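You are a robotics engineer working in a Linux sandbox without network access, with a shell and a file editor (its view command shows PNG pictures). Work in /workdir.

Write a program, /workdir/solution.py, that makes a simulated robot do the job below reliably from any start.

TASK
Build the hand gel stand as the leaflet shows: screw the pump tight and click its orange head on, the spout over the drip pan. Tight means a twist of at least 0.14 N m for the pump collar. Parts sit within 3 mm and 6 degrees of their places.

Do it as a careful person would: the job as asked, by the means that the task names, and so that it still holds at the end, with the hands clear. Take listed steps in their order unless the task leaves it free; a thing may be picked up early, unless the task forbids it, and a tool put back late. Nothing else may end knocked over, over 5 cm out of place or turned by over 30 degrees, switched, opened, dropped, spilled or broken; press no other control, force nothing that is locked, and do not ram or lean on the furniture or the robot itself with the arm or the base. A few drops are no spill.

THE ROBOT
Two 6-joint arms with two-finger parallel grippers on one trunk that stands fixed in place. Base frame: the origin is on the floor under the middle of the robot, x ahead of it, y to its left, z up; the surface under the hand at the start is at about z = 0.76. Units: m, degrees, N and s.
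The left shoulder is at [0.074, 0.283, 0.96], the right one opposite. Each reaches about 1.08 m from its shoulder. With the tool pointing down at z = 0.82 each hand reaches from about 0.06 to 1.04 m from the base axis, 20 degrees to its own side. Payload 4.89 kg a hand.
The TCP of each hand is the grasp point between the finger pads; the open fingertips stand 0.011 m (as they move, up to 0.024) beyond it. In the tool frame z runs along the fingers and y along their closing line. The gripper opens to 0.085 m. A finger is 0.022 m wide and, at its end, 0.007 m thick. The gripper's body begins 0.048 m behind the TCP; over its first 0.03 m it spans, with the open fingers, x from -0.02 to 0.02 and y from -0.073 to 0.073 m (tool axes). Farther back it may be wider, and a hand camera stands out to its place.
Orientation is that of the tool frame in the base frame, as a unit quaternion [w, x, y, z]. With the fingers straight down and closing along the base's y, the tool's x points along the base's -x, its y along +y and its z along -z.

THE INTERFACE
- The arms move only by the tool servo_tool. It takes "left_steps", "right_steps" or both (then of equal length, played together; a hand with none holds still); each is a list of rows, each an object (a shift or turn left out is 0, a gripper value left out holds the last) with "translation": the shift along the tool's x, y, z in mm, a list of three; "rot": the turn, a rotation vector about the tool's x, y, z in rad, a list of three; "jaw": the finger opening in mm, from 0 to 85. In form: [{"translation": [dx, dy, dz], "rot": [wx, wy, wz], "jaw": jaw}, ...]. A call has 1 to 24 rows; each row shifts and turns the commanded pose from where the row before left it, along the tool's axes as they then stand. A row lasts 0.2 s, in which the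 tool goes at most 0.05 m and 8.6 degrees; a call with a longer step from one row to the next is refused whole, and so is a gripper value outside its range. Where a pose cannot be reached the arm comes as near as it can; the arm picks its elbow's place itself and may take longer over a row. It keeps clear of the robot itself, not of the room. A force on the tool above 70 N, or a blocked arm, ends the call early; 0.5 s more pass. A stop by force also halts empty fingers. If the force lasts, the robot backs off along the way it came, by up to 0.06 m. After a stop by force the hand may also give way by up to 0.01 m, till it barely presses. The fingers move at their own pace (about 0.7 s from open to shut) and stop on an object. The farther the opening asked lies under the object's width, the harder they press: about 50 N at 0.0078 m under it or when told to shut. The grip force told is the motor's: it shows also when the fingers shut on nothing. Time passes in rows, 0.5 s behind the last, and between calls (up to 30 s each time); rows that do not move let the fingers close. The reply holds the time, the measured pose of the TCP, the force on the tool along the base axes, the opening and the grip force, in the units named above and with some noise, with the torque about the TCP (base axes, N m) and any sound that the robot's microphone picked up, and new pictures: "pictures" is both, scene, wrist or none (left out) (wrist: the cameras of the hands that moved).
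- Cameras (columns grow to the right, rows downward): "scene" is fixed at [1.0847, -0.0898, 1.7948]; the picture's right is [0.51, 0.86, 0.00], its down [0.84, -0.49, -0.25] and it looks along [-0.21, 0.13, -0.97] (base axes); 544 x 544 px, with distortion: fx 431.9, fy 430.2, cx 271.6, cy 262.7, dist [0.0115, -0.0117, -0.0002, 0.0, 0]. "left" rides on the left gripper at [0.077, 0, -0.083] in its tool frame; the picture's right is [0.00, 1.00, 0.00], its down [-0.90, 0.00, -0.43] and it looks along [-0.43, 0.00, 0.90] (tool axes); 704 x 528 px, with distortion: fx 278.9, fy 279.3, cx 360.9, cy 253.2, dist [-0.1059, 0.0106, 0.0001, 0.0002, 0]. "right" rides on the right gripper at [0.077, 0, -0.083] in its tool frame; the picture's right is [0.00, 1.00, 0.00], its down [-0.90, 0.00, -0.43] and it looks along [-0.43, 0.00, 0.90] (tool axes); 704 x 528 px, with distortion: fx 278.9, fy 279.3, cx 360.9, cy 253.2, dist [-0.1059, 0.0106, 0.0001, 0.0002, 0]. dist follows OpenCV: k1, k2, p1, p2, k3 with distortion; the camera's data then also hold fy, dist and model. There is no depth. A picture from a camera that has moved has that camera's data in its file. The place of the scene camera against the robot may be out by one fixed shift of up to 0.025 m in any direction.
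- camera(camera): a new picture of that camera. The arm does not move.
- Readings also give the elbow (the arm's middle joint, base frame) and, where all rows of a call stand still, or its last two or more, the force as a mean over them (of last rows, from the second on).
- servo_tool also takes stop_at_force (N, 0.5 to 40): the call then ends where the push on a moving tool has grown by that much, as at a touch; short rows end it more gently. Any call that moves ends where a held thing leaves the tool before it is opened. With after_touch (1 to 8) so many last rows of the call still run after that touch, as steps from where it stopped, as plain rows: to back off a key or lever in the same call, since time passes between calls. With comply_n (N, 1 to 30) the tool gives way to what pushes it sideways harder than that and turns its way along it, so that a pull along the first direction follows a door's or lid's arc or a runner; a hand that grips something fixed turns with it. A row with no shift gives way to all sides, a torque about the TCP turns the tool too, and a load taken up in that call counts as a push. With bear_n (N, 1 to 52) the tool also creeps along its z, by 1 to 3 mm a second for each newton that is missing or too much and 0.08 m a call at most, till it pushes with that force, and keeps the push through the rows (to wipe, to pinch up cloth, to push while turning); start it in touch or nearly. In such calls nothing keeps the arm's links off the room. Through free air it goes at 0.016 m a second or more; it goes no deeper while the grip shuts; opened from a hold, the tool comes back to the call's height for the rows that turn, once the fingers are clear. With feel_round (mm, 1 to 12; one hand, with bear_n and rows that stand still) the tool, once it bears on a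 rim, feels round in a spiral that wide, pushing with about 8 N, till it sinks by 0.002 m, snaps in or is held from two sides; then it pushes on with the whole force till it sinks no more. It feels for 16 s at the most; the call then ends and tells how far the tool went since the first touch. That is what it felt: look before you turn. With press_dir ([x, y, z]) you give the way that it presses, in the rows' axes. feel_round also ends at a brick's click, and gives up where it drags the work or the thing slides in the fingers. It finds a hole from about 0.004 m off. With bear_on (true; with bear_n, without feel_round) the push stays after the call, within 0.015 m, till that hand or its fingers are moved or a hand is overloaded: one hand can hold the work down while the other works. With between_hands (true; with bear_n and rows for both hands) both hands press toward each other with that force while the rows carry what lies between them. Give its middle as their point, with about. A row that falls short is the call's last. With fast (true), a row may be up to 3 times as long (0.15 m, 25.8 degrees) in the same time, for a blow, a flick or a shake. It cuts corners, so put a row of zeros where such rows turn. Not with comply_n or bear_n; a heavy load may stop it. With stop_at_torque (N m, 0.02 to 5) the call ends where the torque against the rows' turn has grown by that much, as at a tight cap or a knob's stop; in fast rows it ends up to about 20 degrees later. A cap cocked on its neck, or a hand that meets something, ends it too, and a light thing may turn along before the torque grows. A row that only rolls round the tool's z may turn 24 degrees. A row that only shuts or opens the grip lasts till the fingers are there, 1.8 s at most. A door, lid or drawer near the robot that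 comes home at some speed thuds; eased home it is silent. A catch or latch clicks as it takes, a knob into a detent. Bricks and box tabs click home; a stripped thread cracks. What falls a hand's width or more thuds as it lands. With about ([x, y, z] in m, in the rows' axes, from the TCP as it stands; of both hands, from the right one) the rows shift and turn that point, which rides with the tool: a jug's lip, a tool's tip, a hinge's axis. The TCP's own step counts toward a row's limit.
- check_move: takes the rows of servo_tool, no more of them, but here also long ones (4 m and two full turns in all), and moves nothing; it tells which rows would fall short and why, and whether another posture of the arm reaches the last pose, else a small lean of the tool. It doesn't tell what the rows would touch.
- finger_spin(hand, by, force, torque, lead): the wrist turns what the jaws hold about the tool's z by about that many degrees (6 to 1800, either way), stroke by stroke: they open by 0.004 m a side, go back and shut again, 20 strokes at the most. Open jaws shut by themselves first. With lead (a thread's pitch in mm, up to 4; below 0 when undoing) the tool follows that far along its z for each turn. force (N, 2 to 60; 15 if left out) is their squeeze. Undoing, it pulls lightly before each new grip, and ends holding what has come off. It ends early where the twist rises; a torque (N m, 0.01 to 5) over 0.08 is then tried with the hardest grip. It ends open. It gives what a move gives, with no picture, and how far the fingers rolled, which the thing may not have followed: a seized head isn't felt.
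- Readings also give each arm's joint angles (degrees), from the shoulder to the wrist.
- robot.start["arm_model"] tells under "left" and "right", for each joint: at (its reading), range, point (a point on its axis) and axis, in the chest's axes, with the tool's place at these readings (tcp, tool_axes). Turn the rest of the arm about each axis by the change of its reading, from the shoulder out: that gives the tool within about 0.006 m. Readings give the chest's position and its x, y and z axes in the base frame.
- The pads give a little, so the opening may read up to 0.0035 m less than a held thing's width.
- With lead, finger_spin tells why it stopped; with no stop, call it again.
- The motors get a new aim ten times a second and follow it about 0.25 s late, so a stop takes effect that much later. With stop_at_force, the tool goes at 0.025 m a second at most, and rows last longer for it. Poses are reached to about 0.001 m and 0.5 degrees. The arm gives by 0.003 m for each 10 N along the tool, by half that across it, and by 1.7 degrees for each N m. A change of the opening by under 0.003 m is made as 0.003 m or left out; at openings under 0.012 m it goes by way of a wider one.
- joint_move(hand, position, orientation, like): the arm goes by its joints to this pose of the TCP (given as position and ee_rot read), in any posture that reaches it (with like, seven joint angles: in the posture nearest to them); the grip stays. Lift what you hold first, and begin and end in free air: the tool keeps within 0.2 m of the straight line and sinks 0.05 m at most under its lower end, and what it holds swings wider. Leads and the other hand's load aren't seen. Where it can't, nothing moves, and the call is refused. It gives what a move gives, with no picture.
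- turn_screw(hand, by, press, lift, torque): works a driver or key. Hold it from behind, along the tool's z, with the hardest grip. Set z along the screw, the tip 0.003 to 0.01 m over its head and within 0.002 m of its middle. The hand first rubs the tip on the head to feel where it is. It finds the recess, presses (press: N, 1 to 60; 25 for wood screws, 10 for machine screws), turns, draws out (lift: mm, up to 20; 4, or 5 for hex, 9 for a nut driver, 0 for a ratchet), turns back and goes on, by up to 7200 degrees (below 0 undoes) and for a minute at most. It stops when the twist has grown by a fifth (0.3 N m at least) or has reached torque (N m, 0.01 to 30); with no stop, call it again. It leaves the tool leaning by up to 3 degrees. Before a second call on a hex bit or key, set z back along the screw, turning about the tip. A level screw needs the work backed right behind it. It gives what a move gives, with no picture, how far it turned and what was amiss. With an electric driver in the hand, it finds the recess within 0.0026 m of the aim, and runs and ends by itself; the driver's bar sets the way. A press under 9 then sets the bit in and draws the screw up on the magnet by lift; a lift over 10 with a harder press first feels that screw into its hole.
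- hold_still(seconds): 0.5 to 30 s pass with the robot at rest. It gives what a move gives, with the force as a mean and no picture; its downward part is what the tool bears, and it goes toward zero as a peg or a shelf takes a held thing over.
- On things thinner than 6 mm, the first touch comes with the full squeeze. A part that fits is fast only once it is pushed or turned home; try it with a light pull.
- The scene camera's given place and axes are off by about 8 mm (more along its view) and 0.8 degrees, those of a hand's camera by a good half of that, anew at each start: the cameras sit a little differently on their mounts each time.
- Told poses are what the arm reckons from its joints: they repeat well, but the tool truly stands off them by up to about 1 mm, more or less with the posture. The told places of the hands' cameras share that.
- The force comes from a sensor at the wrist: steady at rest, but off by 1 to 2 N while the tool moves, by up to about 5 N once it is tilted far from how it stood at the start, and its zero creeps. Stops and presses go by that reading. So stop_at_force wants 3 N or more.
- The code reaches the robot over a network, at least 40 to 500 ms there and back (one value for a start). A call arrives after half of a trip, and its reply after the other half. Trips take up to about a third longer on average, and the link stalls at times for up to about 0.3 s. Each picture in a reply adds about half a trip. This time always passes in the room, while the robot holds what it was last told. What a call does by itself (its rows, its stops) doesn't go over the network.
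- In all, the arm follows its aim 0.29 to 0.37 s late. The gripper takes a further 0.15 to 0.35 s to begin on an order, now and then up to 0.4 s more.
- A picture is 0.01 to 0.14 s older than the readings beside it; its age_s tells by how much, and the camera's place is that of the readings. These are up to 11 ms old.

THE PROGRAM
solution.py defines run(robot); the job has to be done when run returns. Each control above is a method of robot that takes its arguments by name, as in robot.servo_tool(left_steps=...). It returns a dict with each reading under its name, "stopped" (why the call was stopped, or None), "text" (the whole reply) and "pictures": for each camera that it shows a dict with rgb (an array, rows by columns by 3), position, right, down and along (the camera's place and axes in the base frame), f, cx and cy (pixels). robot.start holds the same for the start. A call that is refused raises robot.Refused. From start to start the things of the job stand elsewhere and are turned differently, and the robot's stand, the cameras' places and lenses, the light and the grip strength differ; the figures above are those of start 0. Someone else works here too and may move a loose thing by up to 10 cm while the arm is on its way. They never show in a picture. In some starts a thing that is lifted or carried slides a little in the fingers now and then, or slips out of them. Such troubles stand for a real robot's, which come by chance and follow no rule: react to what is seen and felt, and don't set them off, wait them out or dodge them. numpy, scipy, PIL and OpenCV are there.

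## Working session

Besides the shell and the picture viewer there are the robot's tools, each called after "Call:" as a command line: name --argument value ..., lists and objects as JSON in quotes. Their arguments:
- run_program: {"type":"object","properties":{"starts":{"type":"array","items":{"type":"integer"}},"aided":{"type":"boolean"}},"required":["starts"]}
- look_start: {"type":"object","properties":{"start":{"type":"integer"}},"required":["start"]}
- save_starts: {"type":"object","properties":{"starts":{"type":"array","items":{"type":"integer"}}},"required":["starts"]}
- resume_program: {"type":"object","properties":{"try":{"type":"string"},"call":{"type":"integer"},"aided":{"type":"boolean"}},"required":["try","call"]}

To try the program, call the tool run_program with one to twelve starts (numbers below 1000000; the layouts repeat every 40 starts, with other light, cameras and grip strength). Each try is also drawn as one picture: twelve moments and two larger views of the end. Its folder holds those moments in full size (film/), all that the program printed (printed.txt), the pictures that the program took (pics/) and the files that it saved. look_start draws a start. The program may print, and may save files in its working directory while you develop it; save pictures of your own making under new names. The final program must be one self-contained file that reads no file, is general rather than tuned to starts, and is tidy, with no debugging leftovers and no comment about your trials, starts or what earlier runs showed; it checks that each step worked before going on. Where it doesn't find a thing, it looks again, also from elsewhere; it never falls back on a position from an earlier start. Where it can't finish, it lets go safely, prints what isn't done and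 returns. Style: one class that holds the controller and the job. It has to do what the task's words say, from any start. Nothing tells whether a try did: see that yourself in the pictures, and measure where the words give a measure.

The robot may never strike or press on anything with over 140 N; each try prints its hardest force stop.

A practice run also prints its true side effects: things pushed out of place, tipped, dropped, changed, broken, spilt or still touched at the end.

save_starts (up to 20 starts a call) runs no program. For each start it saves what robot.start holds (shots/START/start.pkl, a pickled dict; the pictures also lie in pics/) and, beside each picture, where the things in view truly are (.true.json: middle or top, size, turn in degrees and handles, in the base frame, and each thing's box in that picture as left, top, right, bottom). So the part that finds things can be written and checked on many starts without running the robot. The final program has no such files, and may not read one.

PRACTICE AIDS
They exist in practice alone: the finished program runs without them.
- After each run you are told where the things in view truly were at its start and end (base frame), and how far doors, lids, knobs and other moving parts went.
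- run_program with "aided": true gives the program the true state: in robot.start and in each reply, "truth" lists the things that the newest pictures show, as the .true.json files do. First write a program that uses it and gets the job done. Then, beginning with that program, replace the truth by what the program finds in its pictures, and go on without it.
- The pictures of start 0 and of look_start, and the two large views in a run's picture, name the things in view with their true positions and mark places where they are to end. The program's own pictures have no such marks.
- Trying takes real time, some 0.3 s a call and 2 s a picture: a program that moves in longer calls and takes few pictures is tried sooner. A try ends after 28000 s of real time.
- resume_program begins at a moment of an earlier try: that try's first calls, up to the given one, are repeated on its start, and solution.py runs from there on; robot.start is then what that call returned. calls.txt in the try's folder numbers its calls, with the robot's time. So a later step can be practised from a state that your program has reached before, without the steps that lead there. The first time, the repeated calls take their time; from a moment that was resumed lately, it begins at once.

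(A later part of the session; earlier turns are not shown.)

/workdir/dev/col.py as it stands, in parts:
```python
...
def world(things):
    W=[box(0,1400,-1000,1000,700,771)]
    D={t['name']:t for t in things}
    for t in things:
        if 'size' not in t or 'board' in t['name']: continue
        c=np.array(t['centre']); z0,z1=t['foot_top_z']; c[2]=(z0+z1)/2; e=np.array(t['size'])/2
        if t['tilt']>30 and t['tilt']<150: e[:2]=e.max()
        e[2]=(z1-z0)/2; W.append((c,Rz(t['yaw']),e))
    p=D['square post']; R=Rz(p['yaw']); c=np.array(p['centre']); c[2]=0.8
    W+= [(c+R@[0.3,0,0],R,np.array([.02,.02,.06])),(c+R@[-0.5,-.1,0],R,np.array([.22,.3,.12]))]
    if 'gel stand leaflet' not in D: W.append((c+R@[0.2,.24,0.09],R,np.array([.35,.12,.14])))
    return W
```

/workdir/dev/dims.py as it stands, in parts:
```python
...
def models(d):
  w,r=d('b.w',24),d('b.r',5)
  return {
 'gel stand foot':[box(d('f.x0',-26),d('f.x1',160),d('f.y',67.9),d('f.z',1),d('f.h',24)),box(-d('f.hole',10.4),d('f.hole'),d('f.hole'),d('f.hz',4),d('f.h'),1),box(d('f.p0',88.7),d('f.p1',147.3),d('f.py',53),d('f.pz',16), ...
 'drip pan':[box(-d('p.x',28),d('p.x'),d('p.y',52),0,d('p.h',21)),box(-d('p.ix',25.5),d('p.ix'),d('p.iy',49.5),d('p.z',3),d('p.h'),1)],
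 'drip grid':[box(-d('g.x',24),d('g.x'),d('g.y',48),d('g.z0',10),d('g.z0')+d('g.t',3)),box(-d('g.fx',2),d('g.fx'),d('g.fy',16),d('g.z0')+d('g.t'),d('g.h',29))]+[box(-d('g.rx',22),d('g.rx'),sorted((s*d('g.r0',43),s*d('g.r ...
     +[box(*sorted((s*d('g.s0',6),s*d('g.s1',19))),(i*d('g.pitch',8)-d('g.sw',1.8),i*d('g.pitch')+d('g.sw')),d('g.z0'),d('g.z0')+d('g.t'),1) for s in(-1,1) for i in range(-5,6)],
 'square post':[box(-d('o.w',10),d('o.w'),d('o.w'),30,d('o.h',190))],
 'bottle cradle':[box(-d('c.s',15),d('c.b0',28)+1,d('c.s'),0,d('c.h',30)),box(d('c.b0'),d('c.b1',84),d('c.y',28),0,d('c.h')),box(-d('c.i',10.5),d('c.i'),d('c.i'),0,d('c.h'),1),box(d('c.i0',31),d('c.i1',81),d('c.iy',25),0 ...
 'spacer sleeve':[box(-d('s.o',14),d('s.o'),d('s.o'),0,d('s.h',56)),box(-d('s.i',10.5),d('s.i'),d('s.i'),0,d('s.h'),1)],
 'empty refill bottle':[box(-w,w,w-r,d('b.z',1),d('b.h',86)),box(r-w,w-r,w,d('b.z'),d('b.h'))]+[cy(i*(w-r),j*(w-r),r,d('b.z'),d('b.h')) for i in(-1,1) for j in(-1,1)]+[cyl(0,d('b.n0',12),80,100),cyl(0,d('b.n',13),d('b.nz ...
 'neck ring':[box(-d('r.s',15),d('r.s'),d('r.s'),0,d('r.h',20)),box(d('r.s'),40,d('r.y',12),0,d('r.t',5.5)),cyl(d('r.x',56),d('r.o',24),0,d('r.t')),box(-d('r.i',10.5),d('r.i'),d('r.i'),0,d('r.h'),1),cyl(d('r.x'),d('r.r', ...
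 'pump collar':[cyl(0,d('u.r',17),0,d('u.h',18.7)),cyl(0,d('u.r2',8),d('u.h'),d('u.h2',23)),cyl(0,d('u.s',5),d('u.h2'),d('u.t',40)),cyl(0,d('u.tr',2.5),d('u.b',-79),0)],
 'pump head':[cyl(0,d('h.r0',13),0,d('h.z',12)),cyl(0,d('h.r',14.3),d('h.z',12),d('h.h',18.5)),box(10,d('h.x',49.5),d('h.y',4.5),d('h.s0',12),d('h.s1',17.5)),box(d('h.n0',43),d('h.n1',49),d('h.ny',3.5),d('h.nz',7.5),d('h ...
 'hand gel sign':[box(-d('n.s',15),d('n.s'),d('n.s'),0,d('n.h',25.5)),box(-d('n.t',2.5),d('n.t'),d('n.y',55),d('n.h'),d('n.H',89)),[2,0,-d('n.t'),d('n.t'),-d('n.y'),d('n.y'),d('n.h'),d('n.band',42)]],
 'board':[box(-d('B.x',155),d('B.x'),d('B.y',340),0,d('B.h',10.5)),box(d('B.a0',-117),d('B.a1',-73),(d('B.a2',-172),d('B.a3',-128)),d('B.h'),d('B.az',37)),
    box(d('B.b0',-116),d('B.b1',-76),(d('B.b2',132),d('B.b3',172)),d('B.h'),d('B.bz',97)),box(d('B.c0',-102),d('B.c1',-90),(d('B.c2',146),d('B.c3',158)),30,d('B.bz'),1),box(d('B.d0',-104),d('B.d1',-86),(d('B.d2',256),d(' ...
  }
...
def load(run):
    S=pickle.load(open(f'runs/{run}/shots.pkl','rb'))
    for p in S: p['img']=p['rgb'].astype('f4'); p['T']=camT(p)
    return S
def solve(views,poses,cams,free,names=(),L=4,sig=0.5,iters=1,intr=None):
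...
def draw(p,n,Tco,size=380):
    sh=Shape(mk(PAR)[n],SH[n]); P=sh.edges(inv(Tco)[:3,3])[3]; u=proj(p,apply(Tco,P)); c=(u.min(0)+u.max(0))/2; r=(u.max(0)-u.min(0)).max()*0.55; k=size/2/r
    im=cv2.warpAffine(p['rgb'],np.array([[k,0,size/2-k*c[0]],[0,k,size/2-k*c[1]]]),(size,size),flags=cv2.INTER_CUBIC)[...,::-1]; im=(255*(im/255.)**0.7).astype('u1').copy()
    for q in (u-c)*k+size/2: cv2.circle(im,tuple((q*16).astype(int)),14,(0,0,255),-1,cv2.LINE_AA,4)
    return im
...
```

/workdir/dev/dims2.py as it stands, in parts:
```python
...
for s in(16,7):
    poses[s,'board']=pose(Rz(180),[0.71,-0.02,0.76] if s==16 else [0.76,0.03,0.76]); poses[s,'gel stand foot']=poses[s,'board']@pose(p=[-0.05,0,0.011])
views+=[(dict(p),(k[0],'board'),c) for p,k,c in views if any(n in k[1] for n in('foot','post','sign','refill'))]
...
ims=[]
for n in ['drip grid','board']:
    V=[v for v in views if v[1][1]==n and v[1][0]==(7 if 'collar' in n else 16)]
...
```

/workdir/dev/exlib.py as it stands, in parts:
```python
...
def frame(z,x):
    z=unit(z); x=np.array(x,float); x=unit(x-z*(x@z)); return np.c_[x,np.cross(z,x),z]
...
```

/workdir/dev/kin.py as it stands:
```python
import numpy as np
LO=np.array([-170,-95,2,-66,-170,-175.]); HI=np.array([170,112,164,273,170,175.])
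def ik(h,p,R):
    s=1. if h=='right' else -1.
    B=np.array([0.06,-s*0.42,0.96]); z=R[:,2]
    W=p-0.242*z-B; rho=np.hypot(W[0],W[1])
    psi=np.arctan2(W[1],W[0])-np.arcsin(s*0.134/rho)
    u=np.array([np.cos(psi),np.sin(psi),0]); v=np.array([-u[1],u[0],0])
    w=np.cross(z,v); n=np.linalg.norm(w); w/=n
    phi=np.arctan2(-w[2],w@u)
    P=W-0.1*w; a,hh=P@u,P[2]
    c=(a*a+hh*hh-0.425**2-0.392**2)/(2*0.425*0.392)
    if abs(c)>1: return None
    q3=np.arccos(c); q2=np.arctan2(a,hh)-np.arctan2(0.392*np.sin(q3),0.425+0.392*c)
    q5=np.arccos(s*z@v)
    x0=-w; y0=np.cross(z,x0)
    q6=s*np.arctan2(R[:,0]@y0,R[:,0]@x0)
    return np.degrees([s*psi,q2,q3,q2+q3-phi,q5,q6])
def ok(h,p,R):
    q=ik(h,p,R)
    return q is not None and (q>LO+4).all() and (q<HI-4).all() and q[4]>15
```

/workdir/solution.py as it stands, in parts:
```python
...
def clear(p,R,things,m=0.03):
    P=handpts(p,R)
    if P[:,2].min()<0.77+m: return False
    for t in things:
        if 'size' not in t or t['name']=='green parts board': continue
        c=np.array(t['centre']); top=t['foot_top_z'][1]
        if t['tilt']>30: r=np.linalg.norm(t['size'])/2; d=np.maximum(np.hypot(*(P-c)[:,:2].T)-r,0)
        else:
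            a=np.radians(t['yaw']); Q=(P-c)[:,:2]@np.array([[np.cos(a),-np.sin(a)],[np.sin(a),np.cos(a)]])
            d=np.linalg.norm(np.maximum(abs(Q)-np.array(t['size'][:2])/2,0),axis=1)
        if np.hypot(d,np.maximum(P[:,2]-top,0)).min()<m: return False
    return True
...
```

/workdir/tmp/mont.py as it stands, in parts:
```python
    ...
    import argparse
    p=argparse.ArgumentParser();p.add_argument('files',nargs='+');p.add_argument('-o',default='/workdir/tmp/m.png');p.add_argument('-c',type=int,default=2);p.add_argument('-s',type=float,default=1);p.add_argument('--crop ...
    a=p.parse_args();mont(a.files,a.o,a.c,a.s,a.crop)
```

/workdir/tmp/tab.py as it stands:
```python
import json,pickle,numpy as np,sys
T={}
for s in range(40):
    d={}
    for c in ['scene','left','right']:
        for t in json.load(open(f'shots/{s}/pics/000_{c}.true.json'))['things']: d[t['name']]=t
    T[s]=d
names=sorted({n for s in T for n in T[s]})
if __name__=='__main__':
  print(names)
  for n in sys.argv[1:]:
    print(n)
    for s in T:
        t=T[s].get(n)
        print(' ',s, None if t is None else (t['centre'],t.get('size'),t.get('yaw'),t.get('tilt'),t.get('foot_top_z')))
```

```bash
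mkdir -p /workdir/src; cd /workdir; cat > src/a_model.py <<'EOF'
"""Builds the hand gel stand: finds the parts with the cameras, fits them in the leaflet's order, screws the pump
tight and clicks its head on.  Lengths are in mm, angles in degrees, poses are 4 x 4 matrices in the base frame."""
import itertools
from types import SimpleNamespace

import cv2
import numpy as np
from numpy.linalg import inv, norm
from scipy.ndimage import gaussian_filter1d, map_coordinates
from scipy.sparse.csgraph import dijkstra
from scipy.spatial.transform import Rotation

# ---------------------------------------------------------------------------------------------------- geometry
X, Y, Z = np.eye(3)


def pose(position=(0, 0, 0), rotation=np.eye(3)):
    position, rotation = np.asarray(position, float), np.asarray(rotation, float)
    T = np.zeros(np.broadcast_shapes(position.shape[:-1], rotation.shape[:-2]) + (4, 4))
    T[..., :3, :3], T[..., :3, 3], T[..., 3, 3] = rotation, position, 1
    return T


def twist(step):
    """The pose for a shift (first three numbers) and a rotation vector (last three)."""
    step = np.asarray(step, float)
    rotation = Rotation.from_rotvec(step[..., 3:].reshape(-1, 3), degrees=True).as_matrix()
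    return pose(step[..., :3], rotation.reshape(step.shape[:-1] + (3, 3)))


def untwist(T):
    return np.r_[T[:3, 3], Rotation.from_matrix(T[:3, :3]).as_rotvec(degrees=True)]


def turn(axis, angle):
    return twist(np.multiply.outer(angle, np.r_[0, 0, 0, axis]))


def apply(T, points):
    points = np.asarray(points, float)
    if points.ndim == 1:
        return T[..., :3, :3] @ points + T[..., :3, 3]
    return points @ T[..., :3, :3].swapaxes(-1, -2) + T[..., None, :3, 3]


def unit(vector):
    vector = np.asarray(vector, float)
    return vector / np.maximum(norm(vector, axis=-1, keepdims=True), 1e-9)


def angle_between(a, b):
    return np.degrees(np.arccos(np.clip((unit(a) * unit(b)).sum(-1), -1, 1)))


def upright(up):
    """The smallest turn that brings this direction to point up."""
    axis = np.cross(up, Z)
    return turn(unit(axis) if norm(axis) > 1e-6 else X, angle_between(up, Z))


def apart(A, B):
    """Distance and angle between two poses."""
    step = untwist(inv(A) @ B)
    return norm(step[:3]), norm(step[3:])


def between(A, B, shares):
    step = untwist(inv(A) @ B)
    return A @ twist(np.multiply.outer(shares, step))


def lattice(*axes):
    return np.array(list(itertools.product(*map(np.atleast_1d, axes))), float)


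# ------------------------------------------------------------------------------------------------------ shapes
NAVY, ORANGE, WHITE, CYAN, GREEN, PLAIN, HOLE = range(7)
TABLE = 760.0
BOARD = 10.5


def block(x, y, z, colour, kind='box'):
    """One piece of a shape.  A span is (from, to), or a half width."""
    spans = [(-s, s) if np.isscalar(s) else sorted(s) for s in (x, y, z)]
    return SimpleNamespace(spans=spans, colour=colour, kind=kind)


def disc(radius, z, colour, x=0, y=0):
    return block((x - radius, x + radius), (y - radius, y + radius), z, colour, 'round')


def inside(shape, points):
    q = (points[:, None] - shape.centre) / shape.half
    within = (abs(q) < 1).all(2) & (~shape.round | (q[..., 0] ** 2 + q[..., 1] ** 2 < 1))
    return within[:, shape.solid].any(1) & ~within[:, shape.colour == HOLE].any(1)


def distance(shape, points):
    """Distance of points from the shape with its holes filled."""
    nearest = np.full(len(points), np.inf)
    for k in np.flatnonzero(shape.solid):
        x, y, z = abs(points - shape.centre[k]).T
        a, b, c = shape.half[k]
        x, y = (np.hypot(x, y) - a, np.full_like(y, -1e3)) if shape.round[k] else (x - a, y - b)
        z = z - c
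        outer = np.sqrt(np.maximum(x, 0) ** 2 + np.maximum(y, 0) ** 2 + np.maximum(z, 0) ** 2)
        nearest = np.minimum(nearest, outer + np.minimum(np.maximum(np.maximum(x, y), z), 0))
    return nearest


def hidden(shape, eye, points):
    """Which points the shape hides from the eye (all in the shape's frame)."""
    length = norm(points - eye, axis=1)
    half = shape.half + np.where(shape.colour == HOLE, 0.1, -0.1)[:, None]
    start = (eye - shape.centre) / half
    way = ((points - eye) / length[:, None] + 1e-12)[:, None] / half
    low, high = (-1 - start) / way, (1 - start) / way
    enter, leave = np.minimum(low, high).max(2), np.maximum(low, high).min(2)
    a = way[..., 0] ** 2 + way[..., 1] ** 2
    b = way[..., 0] * start[:, 0] + way[..., 1] * start[:, 1]
    root = np.sqrt(np.maximum(b * b - a * (start[:, 0] ** 2 + start[:, 1] ** 2 - 1), 0))
    enter = np.maximum(np.where(shape.round, np.maximum(enter, (-b - root) / a), enter), 0)
    leave = np.minimum(np.where(shape.round, np.minimum(leave, (root - b) / a), leave), length[:, None] - 0.6)
    hit = leave[:, shape.solid] > enter[:, shape.solid] + 1e-3
    for k in np.flatnonzero(shape.colour == HOLE):
        hit &= (enter[:, [k]] > enter[:, shape.solid]) | (leave[:, [k]] < leave[:, shape.solid])
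    return hit.any(1)


def make_shape(pieces, spacing=2.0):
    """A solid made of boxes and upright cylinders, with points along its edges and on its surface."""
    spans = np.array([p.spans for p in pieces], float)
    shape = SimpleNamespace(centre=spans.mean(2), half=np.ptp(spans, axis=2) / 2,
                            colour=np.array([p.colour for p in pieces]),
                            round=np.array([p.kind == 'round' for p in pieces]),
                            paint=np.array([p.kind == 'paint' for p in pieces]))
    shape.solid = (shape.colour != HOLE) & ~shape.paint
    shape.low, shape.high = spans[shape.solid, :, 0].min(0), spans[shape.solid, :, 1].max(0)
    shape.middle, shape.radius = (shape.low + shape.high) / 2, norm(shape.high - shape.low) / 2
    edges, skin = [], []
    for k, (centre, half) in enumerate(zip(shape.centre, shape.half)):
        fine = [np.linspace(-1, 1, int(2 * h / spacing) + 2)[1:-1] for h in half]
        coarse = [np.linspace(-1, 1, 2 * int(h / spacing + 1) + 1)[1::2] for h in half]
        if shape.round[k]:
            a = np.linspace(0, 2 * np.pi, max(8, int(2 * np.pi * half[0] / spacing)), endpoint=False)
            rim = np.c_[np.cos(a), np.sin(a), 0 * a]
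            lines = [(rim + side * Z, np.cross(Z, rim), rim) for side in (-1, 1)]
            faces = [(rim[::2] + z * Z, rim[::2]) for z in coarse[2]]
            lid = lattice(coarse[0], coarse[1], 0)
            faces += [(lid[norm(lid, axis=1) < 1] + side * Z, side * Z) for side in (-1, 1)]
        else:
            lines = [(np.roll(lattice(fine[i], (-1, 1), (-1, 1)), i, 1), np.roll(X, i), np.roll(Y, i))
                     for i in range(3)]
            faces = [(np.roll(lattice(side, coarse[i - 2], coarse[i - 1]), i, 1), side * np.roll(X, i))
                     for i in range(3) for side in (-1, 1)]
        for spot, along, across in lines:
            spot = centre + spot.reshape(-1, 3) * half
            filled = sum(inside(shape, spot + 0.1 * (i * across + j * np.cross(along, across))).astype(int)
                         for i in (-1, 1) for j in (-1, 1))
            keep = (filled % 2 == 1) | (shape.paint[k] & (filled == 2))
            edges.append(np.c_[spot, along + 0 * spot][keep])
        for spot, normal in faces if shape.solid[k] else ():
            spot = centre + spot * half
            keep = inside(shape, spot - 0.1 * normal) & ~inside(shape, spot + 0.1 * normal)
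            skin.append(np.c_[spot, normal + 0 * spot, np.full(len(spot), shape.colour[k])][keep])
    shape.edge, shape.edge_way = np.hsplit(np.concatenate(edges), 2)
    skin = np.concatenate(skin)
    shape.skin, shape.normal, shape.skin_colour = skin[:, :3], skin[:, 3:6], skin[:, 6].astype(int)
    for k in np.flatnonzero(shape.paint):
        shape.skin_colour[(abs(shape.skin - shape.centre[k]) < shape.half[k] + 0.01).all(1)] = shape.colour[k]
    shape.balls = np.c_[shape.skin[::6], np.full(len(shape.skin[::6]), 3.0)]
    return shape


# The parts stand as they do when built in: z is up and x points from the post to the drip pan.
SHAPES = {
    'foot': make_shape([block((-26, 160), 67.9, (2, 24), PLAIN), block(10.5, 10.5, (4, 24), HOLE),
                        block((88.7, 147.3), 53.2, (16, 24), HOLE)], 3),
    'pan': make_shape([block(27.9, 51.9, (0, 20.3), WHITE), block(25.2, 49.2, (3.4, 20.3), HOLE)]),
    'grid': make_shape([block(24, 47.9, (10, 13), NAVY), block(2, 15.5, (13, 28.6), NAVY)]
                       + [block(22, (43.6 * s, 46.1 * s), (0, 10), NAVY) for s in (-1, 1)]
                       + [block((6 * s, 19 * s), (y - 2, y + 2), (10, 13), HOLE)
                          for s in (-1, 1) for y in range(-40, 41, 8)]),
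    'post': make_shape([block(9.8, 9.8, (0, 190), PLAIN)]),
    'cradle': make_shape([block((-14.8, 29), 14.8, (0, 29.5), NAVY), block((28.2, 83.8), 27.9, (0, 29.5), NAVY),
                          block(10.5, 10.5, (0, 29.5), HOLE), block((31, 81), 25, (0, 29.5), HOLE)]),
    'sleeve': make_shape([block(13.7, 13.7, (0, 55.9), ORANGE), block(10.5, 10.5, (0, 55.9), HOLE)]),
    'bottle': make_shape([block(24, 19.3, (3, 83.2), WHITE), block(19.3, 24, (3, 83.2), WHITE)]
                         + [disc(4.7, (3, 83.2), WHITE, x, y) for x in (-19.3, 19.3) for y in (-19.3, 19.3)]
                         + [disc(13, (0, 100.6), WHITE), disc(13.5, (100.6, 110.1), WHITE),
                            disc(9.8, (20, 110.1), HOLE), block(19.2, 24, (32.3, 77.2), CYAN, 'paint'),
                            block(24, 19.2, (32.3, 77.2), CYAN, 'paint')]),
    'ring': make_shape([block(14.8, 14.8, (0, 19.6), NAVY), block((14.8, 40), 12, (0, 5.7), NAVY),
                        disc(24, (0, 5.7), NAVY, 56), block(10.5, 10.5, (0, 19.6), HOLE),
                        disc(14.3, (0, 5.7), HOLE, 56)]),
    'pump': make_shape([disc(16.9, (0, 18.9), WHITE), disc(7.8, (18.9, 23.3), WHITE), disc(5, (23.3, 40.5), WHITE),
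                        disc(2.5, (-79.4, 0), WHITE)]),
    'head': make_shape([disc(13, (0, 11.7), ORANGE), disc(14.2, (11.7, 18.4), ORANGE),
                        block((10, 49.5), 4.6, (12.4, 17.5), ORANGE), block((43.5, 49.5), 3.5, (7.2, 12.4), ORANGE)]),
    'sign': make_shape([block(14.8, 14.8, (0, 25.6), NAVY), block(2.5, 54.7, (25.6, 88.9), NAVY),
                        block(2.5, 54.7, (25.6, 41.2), WHITE, 'paint')]),
    # The board carries the post's holder and two wooden blocks.
    'board': make_shape([block(154.5, 339.5, (0, BOARD), GREEN), block((-117, -73), (-172, -128), (BOARD, 40.3), PLAIN),
                         block((-115, -75), (130, 170), (BOARD, 96.5), PLAIN),
                         block((-104, -86), (256, 274), (BOARD, 24), PLAIN)], 5),
    'leaflet': make_shape([block(1, 210, (0, 297), WHITE)], 6),
    # Room to keep out of: beyond the board's ends (a scale, packs of wipes) and around the leaning leaflet.
    'beside': make_shape([block((-118, 58), (367, 593), (0, 21), PLAIN),
                          block((-110, 400), (-800, -420), (0, 60), PLAIN),
                          block((-110, 400), (-800, -465), (0, 155), PLAIN)], 50),
    'leaflet room': make_shape([block((-150, 6), 218, (-5, 305), PLAIN)], 50),
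}


def symmetries(count, over=None):
    """Turns that leave a part as it was: so many about its z and, with a height, also end over end."""
    turns = list(turn(Z, np.arange(count) * 360 / count))
    return np.array(turns + ([T @ pose(over * Z) @ turn(X, 180) for T in turns] if over else []))


def part(seat, rise, same, rests, grips):
    """seat: its place in the foot's frame; rise: how far above that its way in begins; same: its symmetries;
    rests: which of its directions can point up as it lies about; grips: (closing axis, width, points to pinch)."""
    return SimpleNamespace(seat=pose(seat), rise=rise, same=same, rests=unit(rests), grips=grips)


PARTS = {
    'pan': part((118, 0, 16), 8, symmetries(2), [Z, -Z, X, Y],
                [(X, 55.8, lattice(0, (-30, 0, 30), (12, 15.5, 19))), (Z, 20.3, lattice(0, (-45, 45), 10.2))]),
    'grid': part((118, 0, 19.4), 17, symmetries(2), [Z, (0.55, 0, -0.84), X],
                 [(X, 4, lattice(0, (-6, 0, 6), (23.5, 26))), (X, 48, lattice(0, (-30, 0, 30), (11.5, 14)))]),
    'post': part((0, 0, 4), 20, symmetries(4, 190), [Z, X], [(X, 19.8, lattice(0, 0, (95, 130, 155, 172)))]),
    'cradle': part((0, 0, 24), 170, symmetries(1, 29.5), [Z, Y],
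                   [(Y, 29.6, lattice((-6, 4, 14), 0, (15, 22))), (Y, 55.8, lattice((42, 56, 70), 0, (13, 20)))]),
    'sleeve': part((0, 0, 53.6), 140, symmetries(4, 55.9), [Z, X],
                   [(X, 27.4, lattice(0, (-8, 0, 8), (20, 32, 44)))]),
    'bottle': part((56, 0, 24), 30, symmetries(4), [Z, X],
                   [(X, 48, lattice(0, (-10, 0, 10), (45, 58, 72))), (X, 27, lattice(0, 0, (97, 102)))]),
    'ring': part((0, 0, 109.6), 85, symmetries(1), [Z, (0.21, 0, -0.98), (-0.13, 0.99, 0)],
                 [(Y, 29.6, lattice((-7, 0, 7), 0, (11, 14, 17))), (Y, 48, lattice(56, 0, (4, 8, 10)))]),
    'pump': part((56, 0, 125), 90, symmetries(24), [X],
                 [(X, 33.8, lattice(0, (-4, 0, 4), (7, 10.5, 14)))]),
    'head': part((56, 0, 148), 12, symmetries(1), [Z, -Z, (0.2, 0.97, 0.1)],
                 [(Y, 28.4, lattice((-3, 0, 3), 0, (10, 13)))]),
    'sign': part((0, 0, 172), 22, symmetries(2), [Z, (0.98, 0, 0.19), (0, 0.84, 0.54)],
                 [(X, 5, lattice(0, (-35, 0, 35), (60, 76))), (Y, 29.6, lattice((-8, 0, 8), 0, (12, 18))),
                  (X, 29.6, lattice(0, (-6, 0, 6), (12, 18)))]),
}
EOF
cat > src/b_arm.py <<'EOF'


# ------------------------------------------------------------------------------------------------------- robot
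SIDES = {'left': -1, 'right': 1}
JOINT_LOW = np.array([-165, -90, 14, -62, 18, -170])
JOINT_HIGH = np.array([165, 108, 158, 200, 162, 170])
CAMERA = pose((77, 0, -82.7), np.c_[Y, -X, Z]) @ turn(X, -25.5)
DOWN = turn(Y, 180)


def joints(side, tool):
    """Joint angles for tool poses (elbow up); NaN where the arm does not reach."""
    s, z = SIDES[side], tool[..., :3, 2]
    wrist = tool[..., :3, 3] - 242 * z - (60, -420 * s, 960)
    with np.errstate(invalid='ignore'):
        swing = np.arctan2(wrist[..., 1], wrist[..., 0]) - np.arcsin(134 * s / norm(wrist[..., :2], axis=-1))
        out = np.stack([np.cos(swing), np.sin(swing), 0 * swing], -1)
        across = np.cross(Z, out)
        link = unit(np.cross(z, across))
        reach, height = ((wrist - 100 * link) * out).sum(-1), (wrist - 100 * link)[..., 2]
        elbow = np.arccos((reach ** 2 + height ** 2 - 425 ** 2 - 392 ** 2) / (2 * 425 * 392))
        lift = np.arctan2(reach, height) - np.arctan2(392 * np.sin(elbow), 425 + 392 * np.cos(elbow))
        pitch = lift + elbow + np.arctan2(link[..., 2], (link * out).sum(-1))
        x = tool[..., :3, 0]
        roll = s * np.arctan2((x * np.cross(link, z)).sum(-1), -(x * link).sum(-1))
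        q = np.degrees(np.stack([s * swing, lift, elbow, pitch, np.arccos(s * (z * across).sum(-1)), roll], -1))
        return np.where(((q > JOINT_LOW) & (q < JOINT_HIGH)).all(-1, keepdims=True), q, np.nan)


def forward(side, q):
    """Tool poses for joint angles, and balls (x, y, z, radius) that cover the arm."""
    s = SIDES[side]
    swing, lift, elbow, pitch, yaw, roll = np.moveaxis(np.radians(q)[..., None], -2, 0)
    out = np.cos(swing) * X + np.sin(s * swing) * Y
    across = np.cross(Z, out)
    shoulder = np.array([60, -420 * s, 960])
    knee = shoulder + 425 * (out * np.sin(lift) + Z * np.cos(lift))
    end = knee + 392 * (out * np.sin(lift + elbow) + Z * np.cos(lift + elbow))
    link = out * np.cos(lift + elbow - pitch) - Z * np.sin(lift + elbow - pitch)
    first = end + 134 * s * across
    wrist = first + 100 * link
    z = s * np.cos(yaw) * across + np.sin(yaw) * np.cross(across, link)
    x = -np.cos(roll) * link + np.sin(s * roll) * np.cross(link, z)
    bars = [(shoulder + 138 * s * across, knee + 138 * s * across, 9, 66), (knee + 69 * s * across, knee, 2, 70),
            (knee, end, 11, 50), (end - 20 * s * across, first, 5, 50), (first - 20 * link, wrist + 20 * link, 5, 48)]
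    balls = [np.concatenate([a + t * (b - a), radius + 0 * swing], -1)
             for a, b, count, radius in bars for t in np.linspace(0, 1, count)]
    return pose(wrist + 242 * z, np.stack([x, np.cross(z, x), z], -1)), np.stack(balls, -2)


def fingertip(gap):
    """How far the fingertips stand beyond the TCP."""
    return np.sqrt(57.1 ** 2 - (gap / 2 - 5) ** 2) - 33.1


def hand_balls(gap):
    """Balls that cover the hand, in the tool frame; those of the fingers come first."""
    tip, half = fingertip(gap), gap / 2
    knuckle = np.interp(gap, (0, 25, 50, 85), (54, 58, 61, 64)), np.interp(gap, (0, 25, 50, 85), (-62, -67, -74, -85))
    bars = [((-10, 0, 10), (half + 1, tip - 1), (half + 6, tip - 1), 2, 1),
            ((-7.3, 0, 7.3), (half + 3.75, tip - 4), (half + 3.75, tip - 17), 3, 3.75),
            ((-5, 5), (half + 6.5, tip - 24), (half + 6.5, tip - 42), 3, 6.5),
            ((-11, 11), (half + 20, tip - 45), knuckle, 3, 10), ((-11, 11), (45, -90), (30, -95), 2, 12),
            ((-12, 0, 12), (13, -78), (half + 7, tip - 46), 4, 7), ((-10, 10), (10, -58), (30, -62), 2, 11),
            ((-47,), (7, -96), (7, -108), 2, 16), ((55, 80), (0, -104), (0, -104), 1, 25),
            ((88,), (5, -92), (5, -116), 2, 14), ((0,), (0, -112), (0, -262), 6, 44)]
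    balls = [(x, side * y, z, radius) for xs, a, b, count, radius in bars for y, z in np.linspace(a, b, count)
             for x in xs for side in ((-1, 1) if y else (1,))]
    return np.array(balls)


FINGER_BALLS = 42


def carry(T, balls):
    moved = apply(T, balls[:, :3])
    return np.concatenate([moved, np.broadcast_to(balls[:, 3:], moved.shape[:-1] + (1,))], -1)


def clearance(balls, obstacles, enough=30.0, floor=TABLE):
    """The least distance of each set of balls from the table and from the obstacles, a list of (shape, pose)."""
    points, radius = np.ascontiguousarray(balls[..., :3]).reshape(-1, 3), balls[..., 3].ravel()
    gap = np.minimum(points[:, 2] - radius - floor, enough)
    square = np.einsum('ij,ij->i', points, points)
    for shape, T in obstacles:
        middle = apply(T, shape.middle)
        top = middle[2] + abs(T[2, :3]) @ (shape.high - shape.middle)
        near = np.flatnonzero((points[:, 2] - radius < top + enough)
                              & (square - 2 * points @ middle + middle @ middle < (shape.radius + enough + radius) ** 2))
        if len(near):
            gap[near] = np.minimum(gap[near], distance(shape, apply(inv(T), points[near])) - radius[near])
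    return gap.reshape(balls.shape[:-1]).min(-1)


def room_for(side, tools, balls, obstacles, enough=30.0):
    """The clearance of arm and hand at tool poses; minus infinity where the arm does not reach."""
    q = joints(side, tools)
    room = np.full(len(tools), -np.inf)
    good = ~np.isnan(q[:, 0])
    if good.any():
        body = np.concatenate([carry(tools[good], balls), forward(side, q[good])[1]], 1)
        room[good] = clearance(body, obstacles, enough)
    return room


def opening_for(width):
    return min(width + 16, 85)


def make_grasps(name):
    """All ways to hold a part: tool poses in its frame, widths, and how hard a push from below tries each hold."""
    shape, tools, widths, strains = SHAPES[name], [], [], []
    for axis, width, spots in PARTS[name].grips:
        tip = fingertip(width)
        base = pose(rotation=np.c_[np.roll(axis, -1), axis, -np.roll(axis, 1)])
        ways = np.concatenate([base @ turn(Y, np.arange(0, 360, 15.0)) @ turn(Z, flip) for flip in (0, 180)])
        held = (pose(spots)[:, None] @ ways @ pose((7 - tip) * Z)).reshape(-1, 4, 4)
        alone = [(shape, np.eye(4))]
        good = clearance(carry(held, hand_balls(width + 2)[:FINGER_BALLS]), alone, 5, -np.inf) > 0.4
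        good &= clearance(carry(held, hand_balls(width)[FINGER_BALLS:]), alone, 5, -np.inf) > 3
        for back in (0, 12, 25, 40):
            good &= clearance(carry(held @ pose(-back * Z), hand_balls(opening_for(width))), alone, 5, -np.inf) > 3
        pad = lattice(np.arange(-9, 10, 2), 0, tip - np.arange(2, 36, 2))
        for tool in held[good]:
            touch = np.all([inside(shape, apply(tool, pad + s * (width / 2 - 0.5) * Y)) for s in (-1, 1)], 0)
            if touch.sum() >= 8:
                contact = apply(tool, pad[touch])
                middle = contact.mean(0)
                tools.append(tool)
                widths.append(width)
                strains.append((10 + abs(np.cross(middle, Z) @ axis)) / norm(contact - middle, axis=1).mean())
    return SimpleNamespace(tool=np.array(tools), width=np.array(widths), strain=np.array(strains))
EOF
cat > tmp/t1.py <<'EOF'
import time;t=time.time()
exec(open('src/a_model.py').read()+open('src/b_arm.py').read())
print('load',time.time()-t)
for n,s in SHAPES.items(): print(n,len(s.edge),len(s.skin),len(s.balls))
print(CAMERA.round(3))
T=pose([697.8,353,1034])@DOWN; q=joints('left',T); print(q, abs(forward('left',q)[0]-T).max())
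T=pose([697.8,53,834])@DOWN@twist([0,0,0,20,-30,50]); 
for h in SIDES: q=joints(h,T); print(q, abs(forward(h,q)[0]-T).max())
print(len(hand_balls(30)),hand_balls(30)[38:46])
for n in PARTS:
    t=time.time(); g=make_grasps(n); print(n,len(g.width),np.unique(g.width,return_counts=True),np.percentile(g.strain,[0,50,100]).round(1),round(time.time()-t,2))
EOF
python tmp/t1.py
```

```text
Traceback (most recent call last):
  File "/workdir/tmp/t1.py", line 2, in <module>
    exec(open('src/a_model.py').read()+open('src/b_arm.py').read())
    ~~~~^^^^^^^^^^^^^^^^^^^^^^^^^^^^^^^^^^^^^^^^^^^^^^^^^^^^^^^^^^^
  File "<string>", line 206, in <module>
  File "<string>", line 152, in make_shape
numpy.exceptions.AxisError: axis 1 is out of bounds for array of dimension 1
```

```bash
cd /workdir; sed -i 's/return np.array(list(itertools.product(\*map(np.atleast_1d, axes))), float)$/return np.array(list(itertools.product(*map(np.atleast_1d, axes))), float).reshape(-1, len(axes))/; s/spot = centre + spot.reshape(-1, 3) \* half/spot = centre + spot * half/' src/a_model.py; python tmp/t1.py
```

```text
load 0.36827707290649414
foot 760 1713 286
pan 680 920 154
grid 1400 752 126
post 452 1010 169
cradle 774 844 141
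sleeve 400 440 74
bottle 736 1664 278
ring 522 580 97
pump 200 424 71
head 277 305 51
sign 760 1392 232
board 1040 4888 815
leaflet 476 1922 321
beside 140 148 25
leaflet room 68 76 13
[[  0.     -0.903  -0.431  77.   ]
 [  1.      0.      0.      0.   ]
 [  0.     -0.431   0.903 -82.7  ]
 [  0.      0.      0.      1.   ]]
[ -6.06383178  19.83564344  82.50576501 102.34140845  90.
  -6.06383178] 1.1368683772161603e-13
[ 11.08480678  38.45217733 102.00175759 165.27474895  64.67171788
 -34.90205593] 3.410605131648481e-13
[ 36.81632521  55.7484092   58.18230187 109.53572296 124.63434225
  89.83569733] 1.1368683772161603e-13
110 [[ -5.         -21.5        -18.88247604   6.5       ]
 [ -5.          21.5        -18.88247604   6.5       ]
 [  5.         -21.5        -18.88247604   6.5       ]
 [  5.          21.5        -18.88247604   6.5       ]
 [-11.         -35.         -21.88247604  10.        ]
 [-11.          35.         -21.88247604  10.        ]
 [ 11.         -35.         -21.88247604  10.        ]
 [ 11.          35.         -21.88247604  10.        ]]
pan 348 (array([20.3, 55.8]), array([ 52, 296])) [0.9 5.3 8.5] 0.06
grid 252 (array([ 4, 48]), array([ 24, 228])) [1.6 7.1 9.1] 0.11
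post 116 (array([19.8]), array([116])) [1.2 1.6 1.7] 0.02
cradle 350 (array([29.6, 55.8]), array([154, 196])) [ 1.1  6.1 11.7] 0.07
sleeve 310 (array([27.4]), array([310])) [1.  1.8 2.9] 0.05
bottle 244 (array([27, 48]), array([ 36, 208])) [1.  2.7 3.4] 0.08
ring 466 (array([29.6, 48. ]), array([352, 114])) [ 1.2  2.5 30.5] 0.09
pump 386 (array([33.8]), array([386])) [1.8 2.2 3.2] 0.07
head 268 (array([28.4]), array([268])) [3.3 3.8 4.7] 0.05
sign 334 (array([ 5. , 29.6]), array([ 84, 250])) [1.  2.3 6.2] 0.08
```

```bash
cd /workdir; cat > src/c_fit.py <<'EOF'


# ---------------------------------------------------------------------------------------------------- pictures
def make_view(camera, picture, mount, balls):
    """A picture with its camera.  The mount, shared by all views of a camera, corrects the camera's told place."""
    u, _, v = np.linalg.svd(np.c_[picture['right'], picture['down'], picture['along']])
    return SimpleNamespace(camera=camera, image=np.asarray(picture['rgb'], np.float32), mount=mount, balls=balls,
                           told=pose(1000 * np.array(picture['position']), u @ v), lens=picture['dist'],
                           focus=np.array([picture['f'], picture['fy']]),
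                           middle=np.array([picture['cx'], picture['cy']]), colours=None)


def eye_of(view):
    return view.told @ twist(view.mount)


def project(view, points):
    """Pixels of points in the camera's frame."""
    flat = points[..., :2] / np.maximum(points[..., 2:], 1)
    square = np.minimum(flat[..., :1] ** 2 + flat[..., 1:] ** 2, 4)
    return flat * (1 + view.lens[0] * square + view.lens[1] * square ** 2) * view.focus + view.middle


def sample(image, pixels, blend=cv2.INTER_LINEAR):
    flat = np.asarray(pixels, np.float32).reshape(-1, 2)
    padded = np.zeros((len(flat) // 512 + 1, 512, 2), np.float32)
    padded.reshape(-1, 2)[:len(flat)] = flat
    values = cv2.remap(image, padded, None, blend, borderMode=cv2.BORDER_REPLICATE)
    return values.reshape((-1,) + image.shape[2:])[:len(flat)].reshape(pixels.shape[:-1] + image.shape[2:])


def in_sight(view, points, obstacles=()):
    """Which points the view shows: inside the picture, and hidden neither by the robot nor by the obstacles."""
    camera = eye_of(view)
    eye = camera[:3, 3]
    pixels = project(view, apply(inv(camera), points))
    seen = ((pixels > 6) & (pixels < np.array(view.image.shape[1::-1]) - 7)).all(1)
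    seen &= (points - eye) @ camera[:3, 2] > 20
    if not seen.any():
        return seen
    way, length = unit(points[seen] - eye), norm(points[seen] - eye, axis=1)
    axis = unit(way.mean(0))
    spread = angle_between(way, axis).max()

    def in_cone(centres, radii):
        far = norm(centres - eye, axis=-1)
        wide = np.degrees(np.arcsin(np.minimum(radii / far, 1)))
        return (far - radii < length.max()) & ((angle_between(centres - eye, axis) < spread + wide) | (far < radii))

    balls = view.balls[in_cone(view.balls[:, :3], view.balls[:, 3] + 1)]
    balls = balls[(balls[:, :3] - eye) @ camera[:3, 2] > balls[:, 3]]
    along = np.minimum(way @ (balls[:, :3] - eye).T, length[:, None] + 2)
    miss = norm(balls[:, :3] - eye, axis=1) ** 2 - 2 * along * (way @ (balls[:, :3] - eye).T) + along ** 2
    free = (miss > (balls[:, 3] + 1) ** 2).all(1)
    for shape, T in obstacles:
        if in_cone(apply(T, shape.middle), shape.radius):
            free &= ~hidden(shape, apply(inv(T), eye), apply(inv(T), points[seen]))
    seen[seen] = free
    return seen


def outline(view, shape, T, obstacles):
    """The edge points of a shape that a view shows, in the shape's frame, with their pixels' normals and weights."""
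    to_camera = inv(eye_of(view)) @ T
    eye = inv(to_camera)[:3, 3]
    points, ways = [shape.edge], [shape.edge_way]
    for k in np.flatnonzero(shape.round & shape.solid):
        x, y, _ = eye - shape.centre[k]
        radius, _, half = shape.half[k]
        if np.hypot(x, y) > 1.2 * radius:
            for a in np.arctan2(y, x) + np.array([-1, 1]) * np.arccos(radius / np.hypot(x, y)):
                heights = np.linspace(-half, half, int(half) + 2)[1:-1]
                points.append(shape.centre[k] + lattice(radius * np.cos(a), radius * np.sin(a), heights))
                ways.append(np.tile(Z, (len(heights), 1)))
    points, ways = np.concatenate(points), np.concatenate(ways)
    keep = ~hidden(shape, eye, points)
    keep[keep] = in_sight(view, apply(T, points[keep]), obstacles)
    points, ways = points[keep], ways[keep]
    along = project(view, apply(to_camera, points + ways)) - project(view, apply(to_camera, points))
    return points, unit(along)[:, ::-1] * (1, -1), np.minimum(norm(along, axis=1), 1.5)


def nearest_edges(view, pixels, normals, span):
    """For each pixel the way along its normal to the best edge within the span, and how plain that edge is."""
    offsets = np.arange(-span - 2, span + 2.01, 0.5)
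    line = pixels[:, None] + offsets[:, None] * normals[:, None]
    profile = sum(sample(view.image, line + aside * normals[:, None, ::-1] * (1, -1), cv2.INTER_CUBIC)
                  for aside in (-1.5, 0, 1.5)) / 3
    slope = 2 * norm(gaussian_filter1d(profile, 1.2, axis=1, order=1), axis=2)
    before, at, after, offsets = slope[:, 3:-5], slope[:, 4:-4], slope[:, 5:-3], offsets[4:-4]
    score = np.where((at >= before) & (at > after), np.sqrt(at) * np.exp(-(offsets / span) ** 2), 0)
    best = np.arange(len(pixels)), score.argmax(1)
    fine = 0.25 * (before - after)[best] / np.minimum((before - 2 * at + after)[best], -1e-6)
    faint = 2.5 + profile.mean((1, 2)) / 25
    return offsets[best[1]] + np.clip(fine, -0.5, 0.5), np.minimum(at[best] / faint, 1) ** 2 * (score[best] > 0)


def guess(shape, T, doubt, frame=None):
    """A shape at a pose that may be off by the doubt: three shifts and three turns in the frame."""
    frame = pose(apply(T, shape.middle)) if frame is None else frame
    return SimpleNamespace(shape=shape, pose=T, frame=frame, doubt=np.array(doubt, float), match=0.0, seen=0.0)


def fit_edges(guesses, views, obstacles, spans=(5, 3, 2, 2), calibrate=False):
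    """Moves the guesses, and on request the cameras' mounts, till their edges lie on those in the pictures.
    Each guess is told how much edge was in sight (seen) and what share of that was found (match)."""
    mounts = {view.camera: view.mount for view in views} if calibrate else {}
    doubts = [g.doubt for g in guesses] + [(0.3, 0.3, 0.3, 0.04, 0.04, 0.04)] * len(views)
    doubts += [(12, 12, 15, 0.8, 0.8, 0.8) if name == 'scene' else (4, 4, 8, 0.5, 0.5, 0.5) for name in mounts]
    prior = 1 / np.ravel(doubts) ** 2
    state = np.zeros((len(doubts), 6))
    state[len(guesses) + len(views):] = np.reshape(list(mounts.values()), (-1, 6))
    starts = [inv(g.frame) @ g.pose for g in guesses]
    for span in spans:
        found = []
        for (i, g), (j, view) in itertools.product(enumerate(guesses), enumerate(views, len(guesses))):
            others = obstacles + [(o.shape, o.pose) for o in guesses if o is not g]
            points, normals, weights = outline(view, g.shape, g.pose, others)
            if len(points):
                pixels = project(view, apply(inv(eye_of(view) @ twist(state[j])) @ g.pose, points))
                offsets, plain = nearest_edges(view, pixels, normals, span)
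                found.append((i, j, view, points, normals, pixels + offsets[:, None] * normals, weights, plain))
        for _ in range(3):
            matrix, pull, tally = np.diag(prior), prior * state.ravel(), np.zeros((len(guesses), 2))
            for i, j, view, points, normals, targets, weights, plain in found:
                g, camera = guesses[i], eye_of(view) @ twist(state[j])
                seen = apply(inv(camera) @ g.pose, points)
                misses = ((project(view, seen + np.r_[[0 * X], np.eye(3) / 10][:, None]) - targets) * normals).sum(-1)
                miss, slope = misses[0], 10 * (misses[1:] - misses[0]).T
                push = slope @ camera[:3, :3].T @ g.frame[:3, :3]
                lever = apply(inv(g.frame) @ g.pose, points)
                by_camera = -np.c_[slope, np.radians(np.cross(seen, slope))]
                blocks = {i: np.c_[push, np.radians(np.cross(lever, push))], j: by_camera}
                if calibrate:
                    blocks[len(guesses) + len(views) + list(mounts).index(view.camera)] = by_camera
                jacobian = np.hstack(list(blocks.values()))
                index = np.concatenate([6 * k + np.arange(6) for k in blocks])
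                trust = weights * plain / (1 + (miss / (0.3 * span)) ** 2) ** 2 * min(1.0, 300 / weights.sum())
                matrix[np.ix_(index, index)] += jacobian.T @ (jacobian * trust[:, None])
                pull[index] += jacobian.T @ (trust * miss)
                tally[i] += weights @ (plain * np.exp(-miss ** 2)), weights.sum()
            state -= np.linalg.solve(matrix, pull).reshape(-1, 6)
            for g, start, step, (match, seen) in zip(guesses, starts, state, tally):
                g.pose, g.match, g.seen = g.frame @ twist(step) @ start, match / max(seen, 1), seen
            for mount, step in zip(mounts.values(), state[len(guesses) + len(views):]):
                mount[:] = step
EOF
cat > dev/build.sh <<'EOF'
#!/bin/bash
# build.sh [extra files...]: solution.py from src, dev files appended
cd /workdir; cat src/[a-z]_*.py "$@" > solution.py
EOF
chmod +x dev/build.sh
cat > dev/lib.py <<'EOF'
import glob,pickle,sys,time,json
sys.path[:0]=['/workdir/dev','/workdir/tmp']
for _f in sorted(glob.glob('/workdir/src/[a-z]_*.py')): exec(compile(open(_f).read(),_f,'exec'))
exec(compile(open('/workdir/dev/draw.py').read(),'/workdir/dev/draw.py','exec'))
np.set_printoptions(precision=2,suppress=True,linewidth=160)
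EOF
cat > dev/draw.py <<'EOF'

NAMES={'foot':'gel stand foot','pan':'drip pan','grid':'drip grid','post':'square post','cradle':'bottle cradle','sleeve':'spacer sleeve','bottle':'empty refill bottle','ring':'neck ring','pump':'pump collar','head':'pump head','sign':'hand gel sign','board':'green parts board','leaflet':'gel stand leaflet'}
def overlay(view,items,obstacles=(),size=400,focus=None,label='',margin=25,up=4):
    """items: list of (shape,T). Returns BGR crop with the model edges."""
    U=[project(view,apply(inv(eye_of(view))@T,outline(view,s,T,list(obstacles))[0])) for s,T in items]
    A=np.concatenate([project(view,apply(inv(eye_of(view))@T,s.edge)) for s,T in (focus or items)])
    H,W=view.image.shape[:2]
    lo=np.clip(A.min(0),0,(W,H))-margin; hi=np.clip(A.max(0),0,(W,H))+margin; c=(lo+hi)/2; r=max((hi-lo).max()/2,30); k=size/(2*r)
    M=np.array([[k,0,size/2-k*c[0]],[0,k,size/2-k*c[1]]])
    im=cv2.warpAffine(view.image[...,::-1].clip(0,255).astype('u1'),M,(size,size),flags=cv2.INTER_CUBIC)
    for u,col in zip(U,itertools.cycle([(0,0,255),(0,255,255),(255,0,255),(255,255,0)])):
        for p in u@M[:,:2].T+M[:,2]: cv2.circle(im,(int(p[0]*16),int(p[1]*16)),10,col,-1,cv2.LINE_AA,4)
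    cv2.putText(im,label,(3,13),cv2.FONT_HERSHEY_SIMPLEX,0.42,(0,0,0),3);cv2.putText(im,label,(3,13),cv2.FONT_HERSHEY_SIMPLEX,0.42,(255,255,255),1)
    return im
def sheet(ims,c=4,out='/workdir/tmp/m.png'):
    h=max(i.shape[0] for i in ims);w=max(i.shape[1] for i in ims); M=np.zeros(((len(ims)+c-1)//c*h,c*w,3),'u1')
    for k,i in enumerate(ims): M[k//c*h:k//c*h+i.shape[0],k%c*w:k%c*w+i.shape[1]]=i
    cv2.imwrite(out,M)
def true_pose(name,t):
    """Only right for upright things."""
    T=turn(Z,t['yaw']-90.); s=SHAPES[name]; mid=s.middle.copy()
    if name=='foot': mid[2]=12
    T[:3,3]=1000*np.array(t['centre'])-T[:3,:3]@mid
    if name=='board': T[2,3]=760
    return T
EOF
cat > tmp/t2.py <<'EOF'
exec(open('/workdir/dev/lib.py').read())
from tab import T as TR
print({tuple(TR[s]['green parts board']['foot_top_z']) for s in TR},{tuple(TR[s]['gel stand foot']['foot_top_z']) for s in TR})
for st in (16,7):
  S=pickle.load(open(f'runs/006_start{st}/shots.pkl','rb'))
  mounts={c:np.zeros(6) for c in('left','right','scene')}
  V=[]
  for p in S:
    v=make_view(p['cam'],p,mounts[p['cam']],None); v.balls=carry(v.told@inv(CAMERA),hand_balls(85)); v.tag=p['tag']; V.append(v)
  F=[v for v in V if any(n in v.tag for n in('foot','post','sign','refill'))]; print(len(F),[v.camera[0] for v in F])
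  g=[guess(SHAPES[n],true_pose(n,TR[st][NAMES[n]]),(5,5,.3,.1,.1,2)) for n in('foot','board')]
  t=time.time(); fit_edges(g,F,[],(10,7,5,3,2,2),True); print(time.time()-t,mounts,[(x.match,x.seen,x.pose[:3,3]) for x in g])
  ims=[]
  for n in PARTS:
    W=[v for v in V if v.tag==NAMES[n]]
    if n=='pump': continue
    x=guess(SHAPES[n],true_pose(n,TR[st][NAMES[n]]),(5,5,3,5,5,5)); t=time.time(); fit_edges([x],W[:2],[(k.shape,k.pose) for k in g]); 
    print(n,len(W),round(time.time()-t,2),round(x.match,2),int(x.seen),apply(x.pose,x.shape.middle)-1000*np.array(TR[st][NAMES[n]]['centre']),untwist(upright(x.pose[:3,2]))[3:],TR[st][NAMES[n]]['tilt'])
    ims.append(overlay(W[0],[(x.shape,x.pose)],label=n,size=300))
sheet(ims,5)
EOF
python tmp/t2.py
```

```text
Traceback (most recent call last):
  File "/workdir/tmp/t2.py", line 3, in <module>
    print({tuple(TR[s]['green parts board']['foot_top_z']) for s in TR},{tuple(TR[s]['gel stand foot']['foot_top_z']) for s in TR})
                 ~~~~~^^^^^^^^^^^^^^^^^^^^^
KeyError: 'green parts board'
```

```bash
cd /workdir; sed -i "3s/.*/print({tuple(TR[s].get('green parts board',{}).get('foot_top_z',())) for s in TR},{tuple(TR[s].get('gel stand foot',{}).get('foot_top_z',())) for s in TR})/" tmp/t2.py; python tmp/t2.py
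```

```text
{(), (0.76, 0.857)} {(0.771, 0.795), ()}
29 ['l', 'l', 'l', 'l', 'l', 'l', 'l', 'l', 'l', 'l', 'l', 'r', 'r', 'r', 'r', 'r', 'r', 'r', 'r', 'r', 'r', 'r', 'r', 'r', 'r', 'r', 'r', 'r', 'r']
1.1376879215240479 {'left': array([ 0.77,  0.18, -1.29,  0.04,  0.07, -0.4 ]), 'right': array([-4.75, -0.4 , -4.93,  0.06,  0.05,  0.26]), 'scene': array([0., 0., 0., 0., 0., 0.])} [(np.float64(0.7200046006549127), np.float64(11934.828286450645), array([759.63, -20.2 , 770.55])), (np.float64(0.7158539152748716), np.float64(6942.291349589076), array([709.65, -20.2 , 760.09]))]
pan 7 0.03 0.88 1407 [-0.44 -0.32  0.72] [-0.29  0.2   0.  ] 0
grid 4 0.07 0.73 2235 [-0.21 -0.22  0.37] [-0.21 -0.05  0.  ] 0
post 5 0.02 0.77 420 [ 0.03 -0.81 -0.21] [0.6  0.16 0.  ] 0
cradle 8 0.03 0.82 1378 [-0.4  -0.16 -0.01] [-0.04  0.02  0.  ] 0
sleeve 3 0.02 0.86 460 [-0.39 -0.06 -0.13] [0.02 0.2  0.  ] 0
bottle 7 0.04 0.75 963 [ 0.16 -0.43 -1.3 ] [0.02 0.   0.  ] 0
ring 8 0.03 0.85 929 [ 0.42  0.48 -0.8 ] [0.27 0.25 0.  ] 0
head 8 0.02 0.75 423 [-0.42 -0.4  -0.37] [0.78 0.94 0.  ] 0
sign 5 0.02 0.82 887 [ 0.04 -0.4  -0.17] [ 0.27 -0.11  0.  ] 0
28 ['l', 'l', 'l', 'l', 'l', 'l', 'l', 'l', 'l', 'l', 'l', 'r', 'r', 'r', 'r', 'r', 'r', 'r', 'r', 'r', 'r', 'r', 'r', 'r', 'r', 'r', 'r', 'r']Traceback (most recent call last):
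  File "/workdir/tmp/t2.py", line 11, in <module>
    g=[guess(SHAPES[n],true_pose(n,TR[st][NAMES[n]]),(5,5,.3,.1,.1,2)) for n in('foot','board')]
                                   ~~~~~~^^^^^^^^^^
KeyError: 'green parts board'
```

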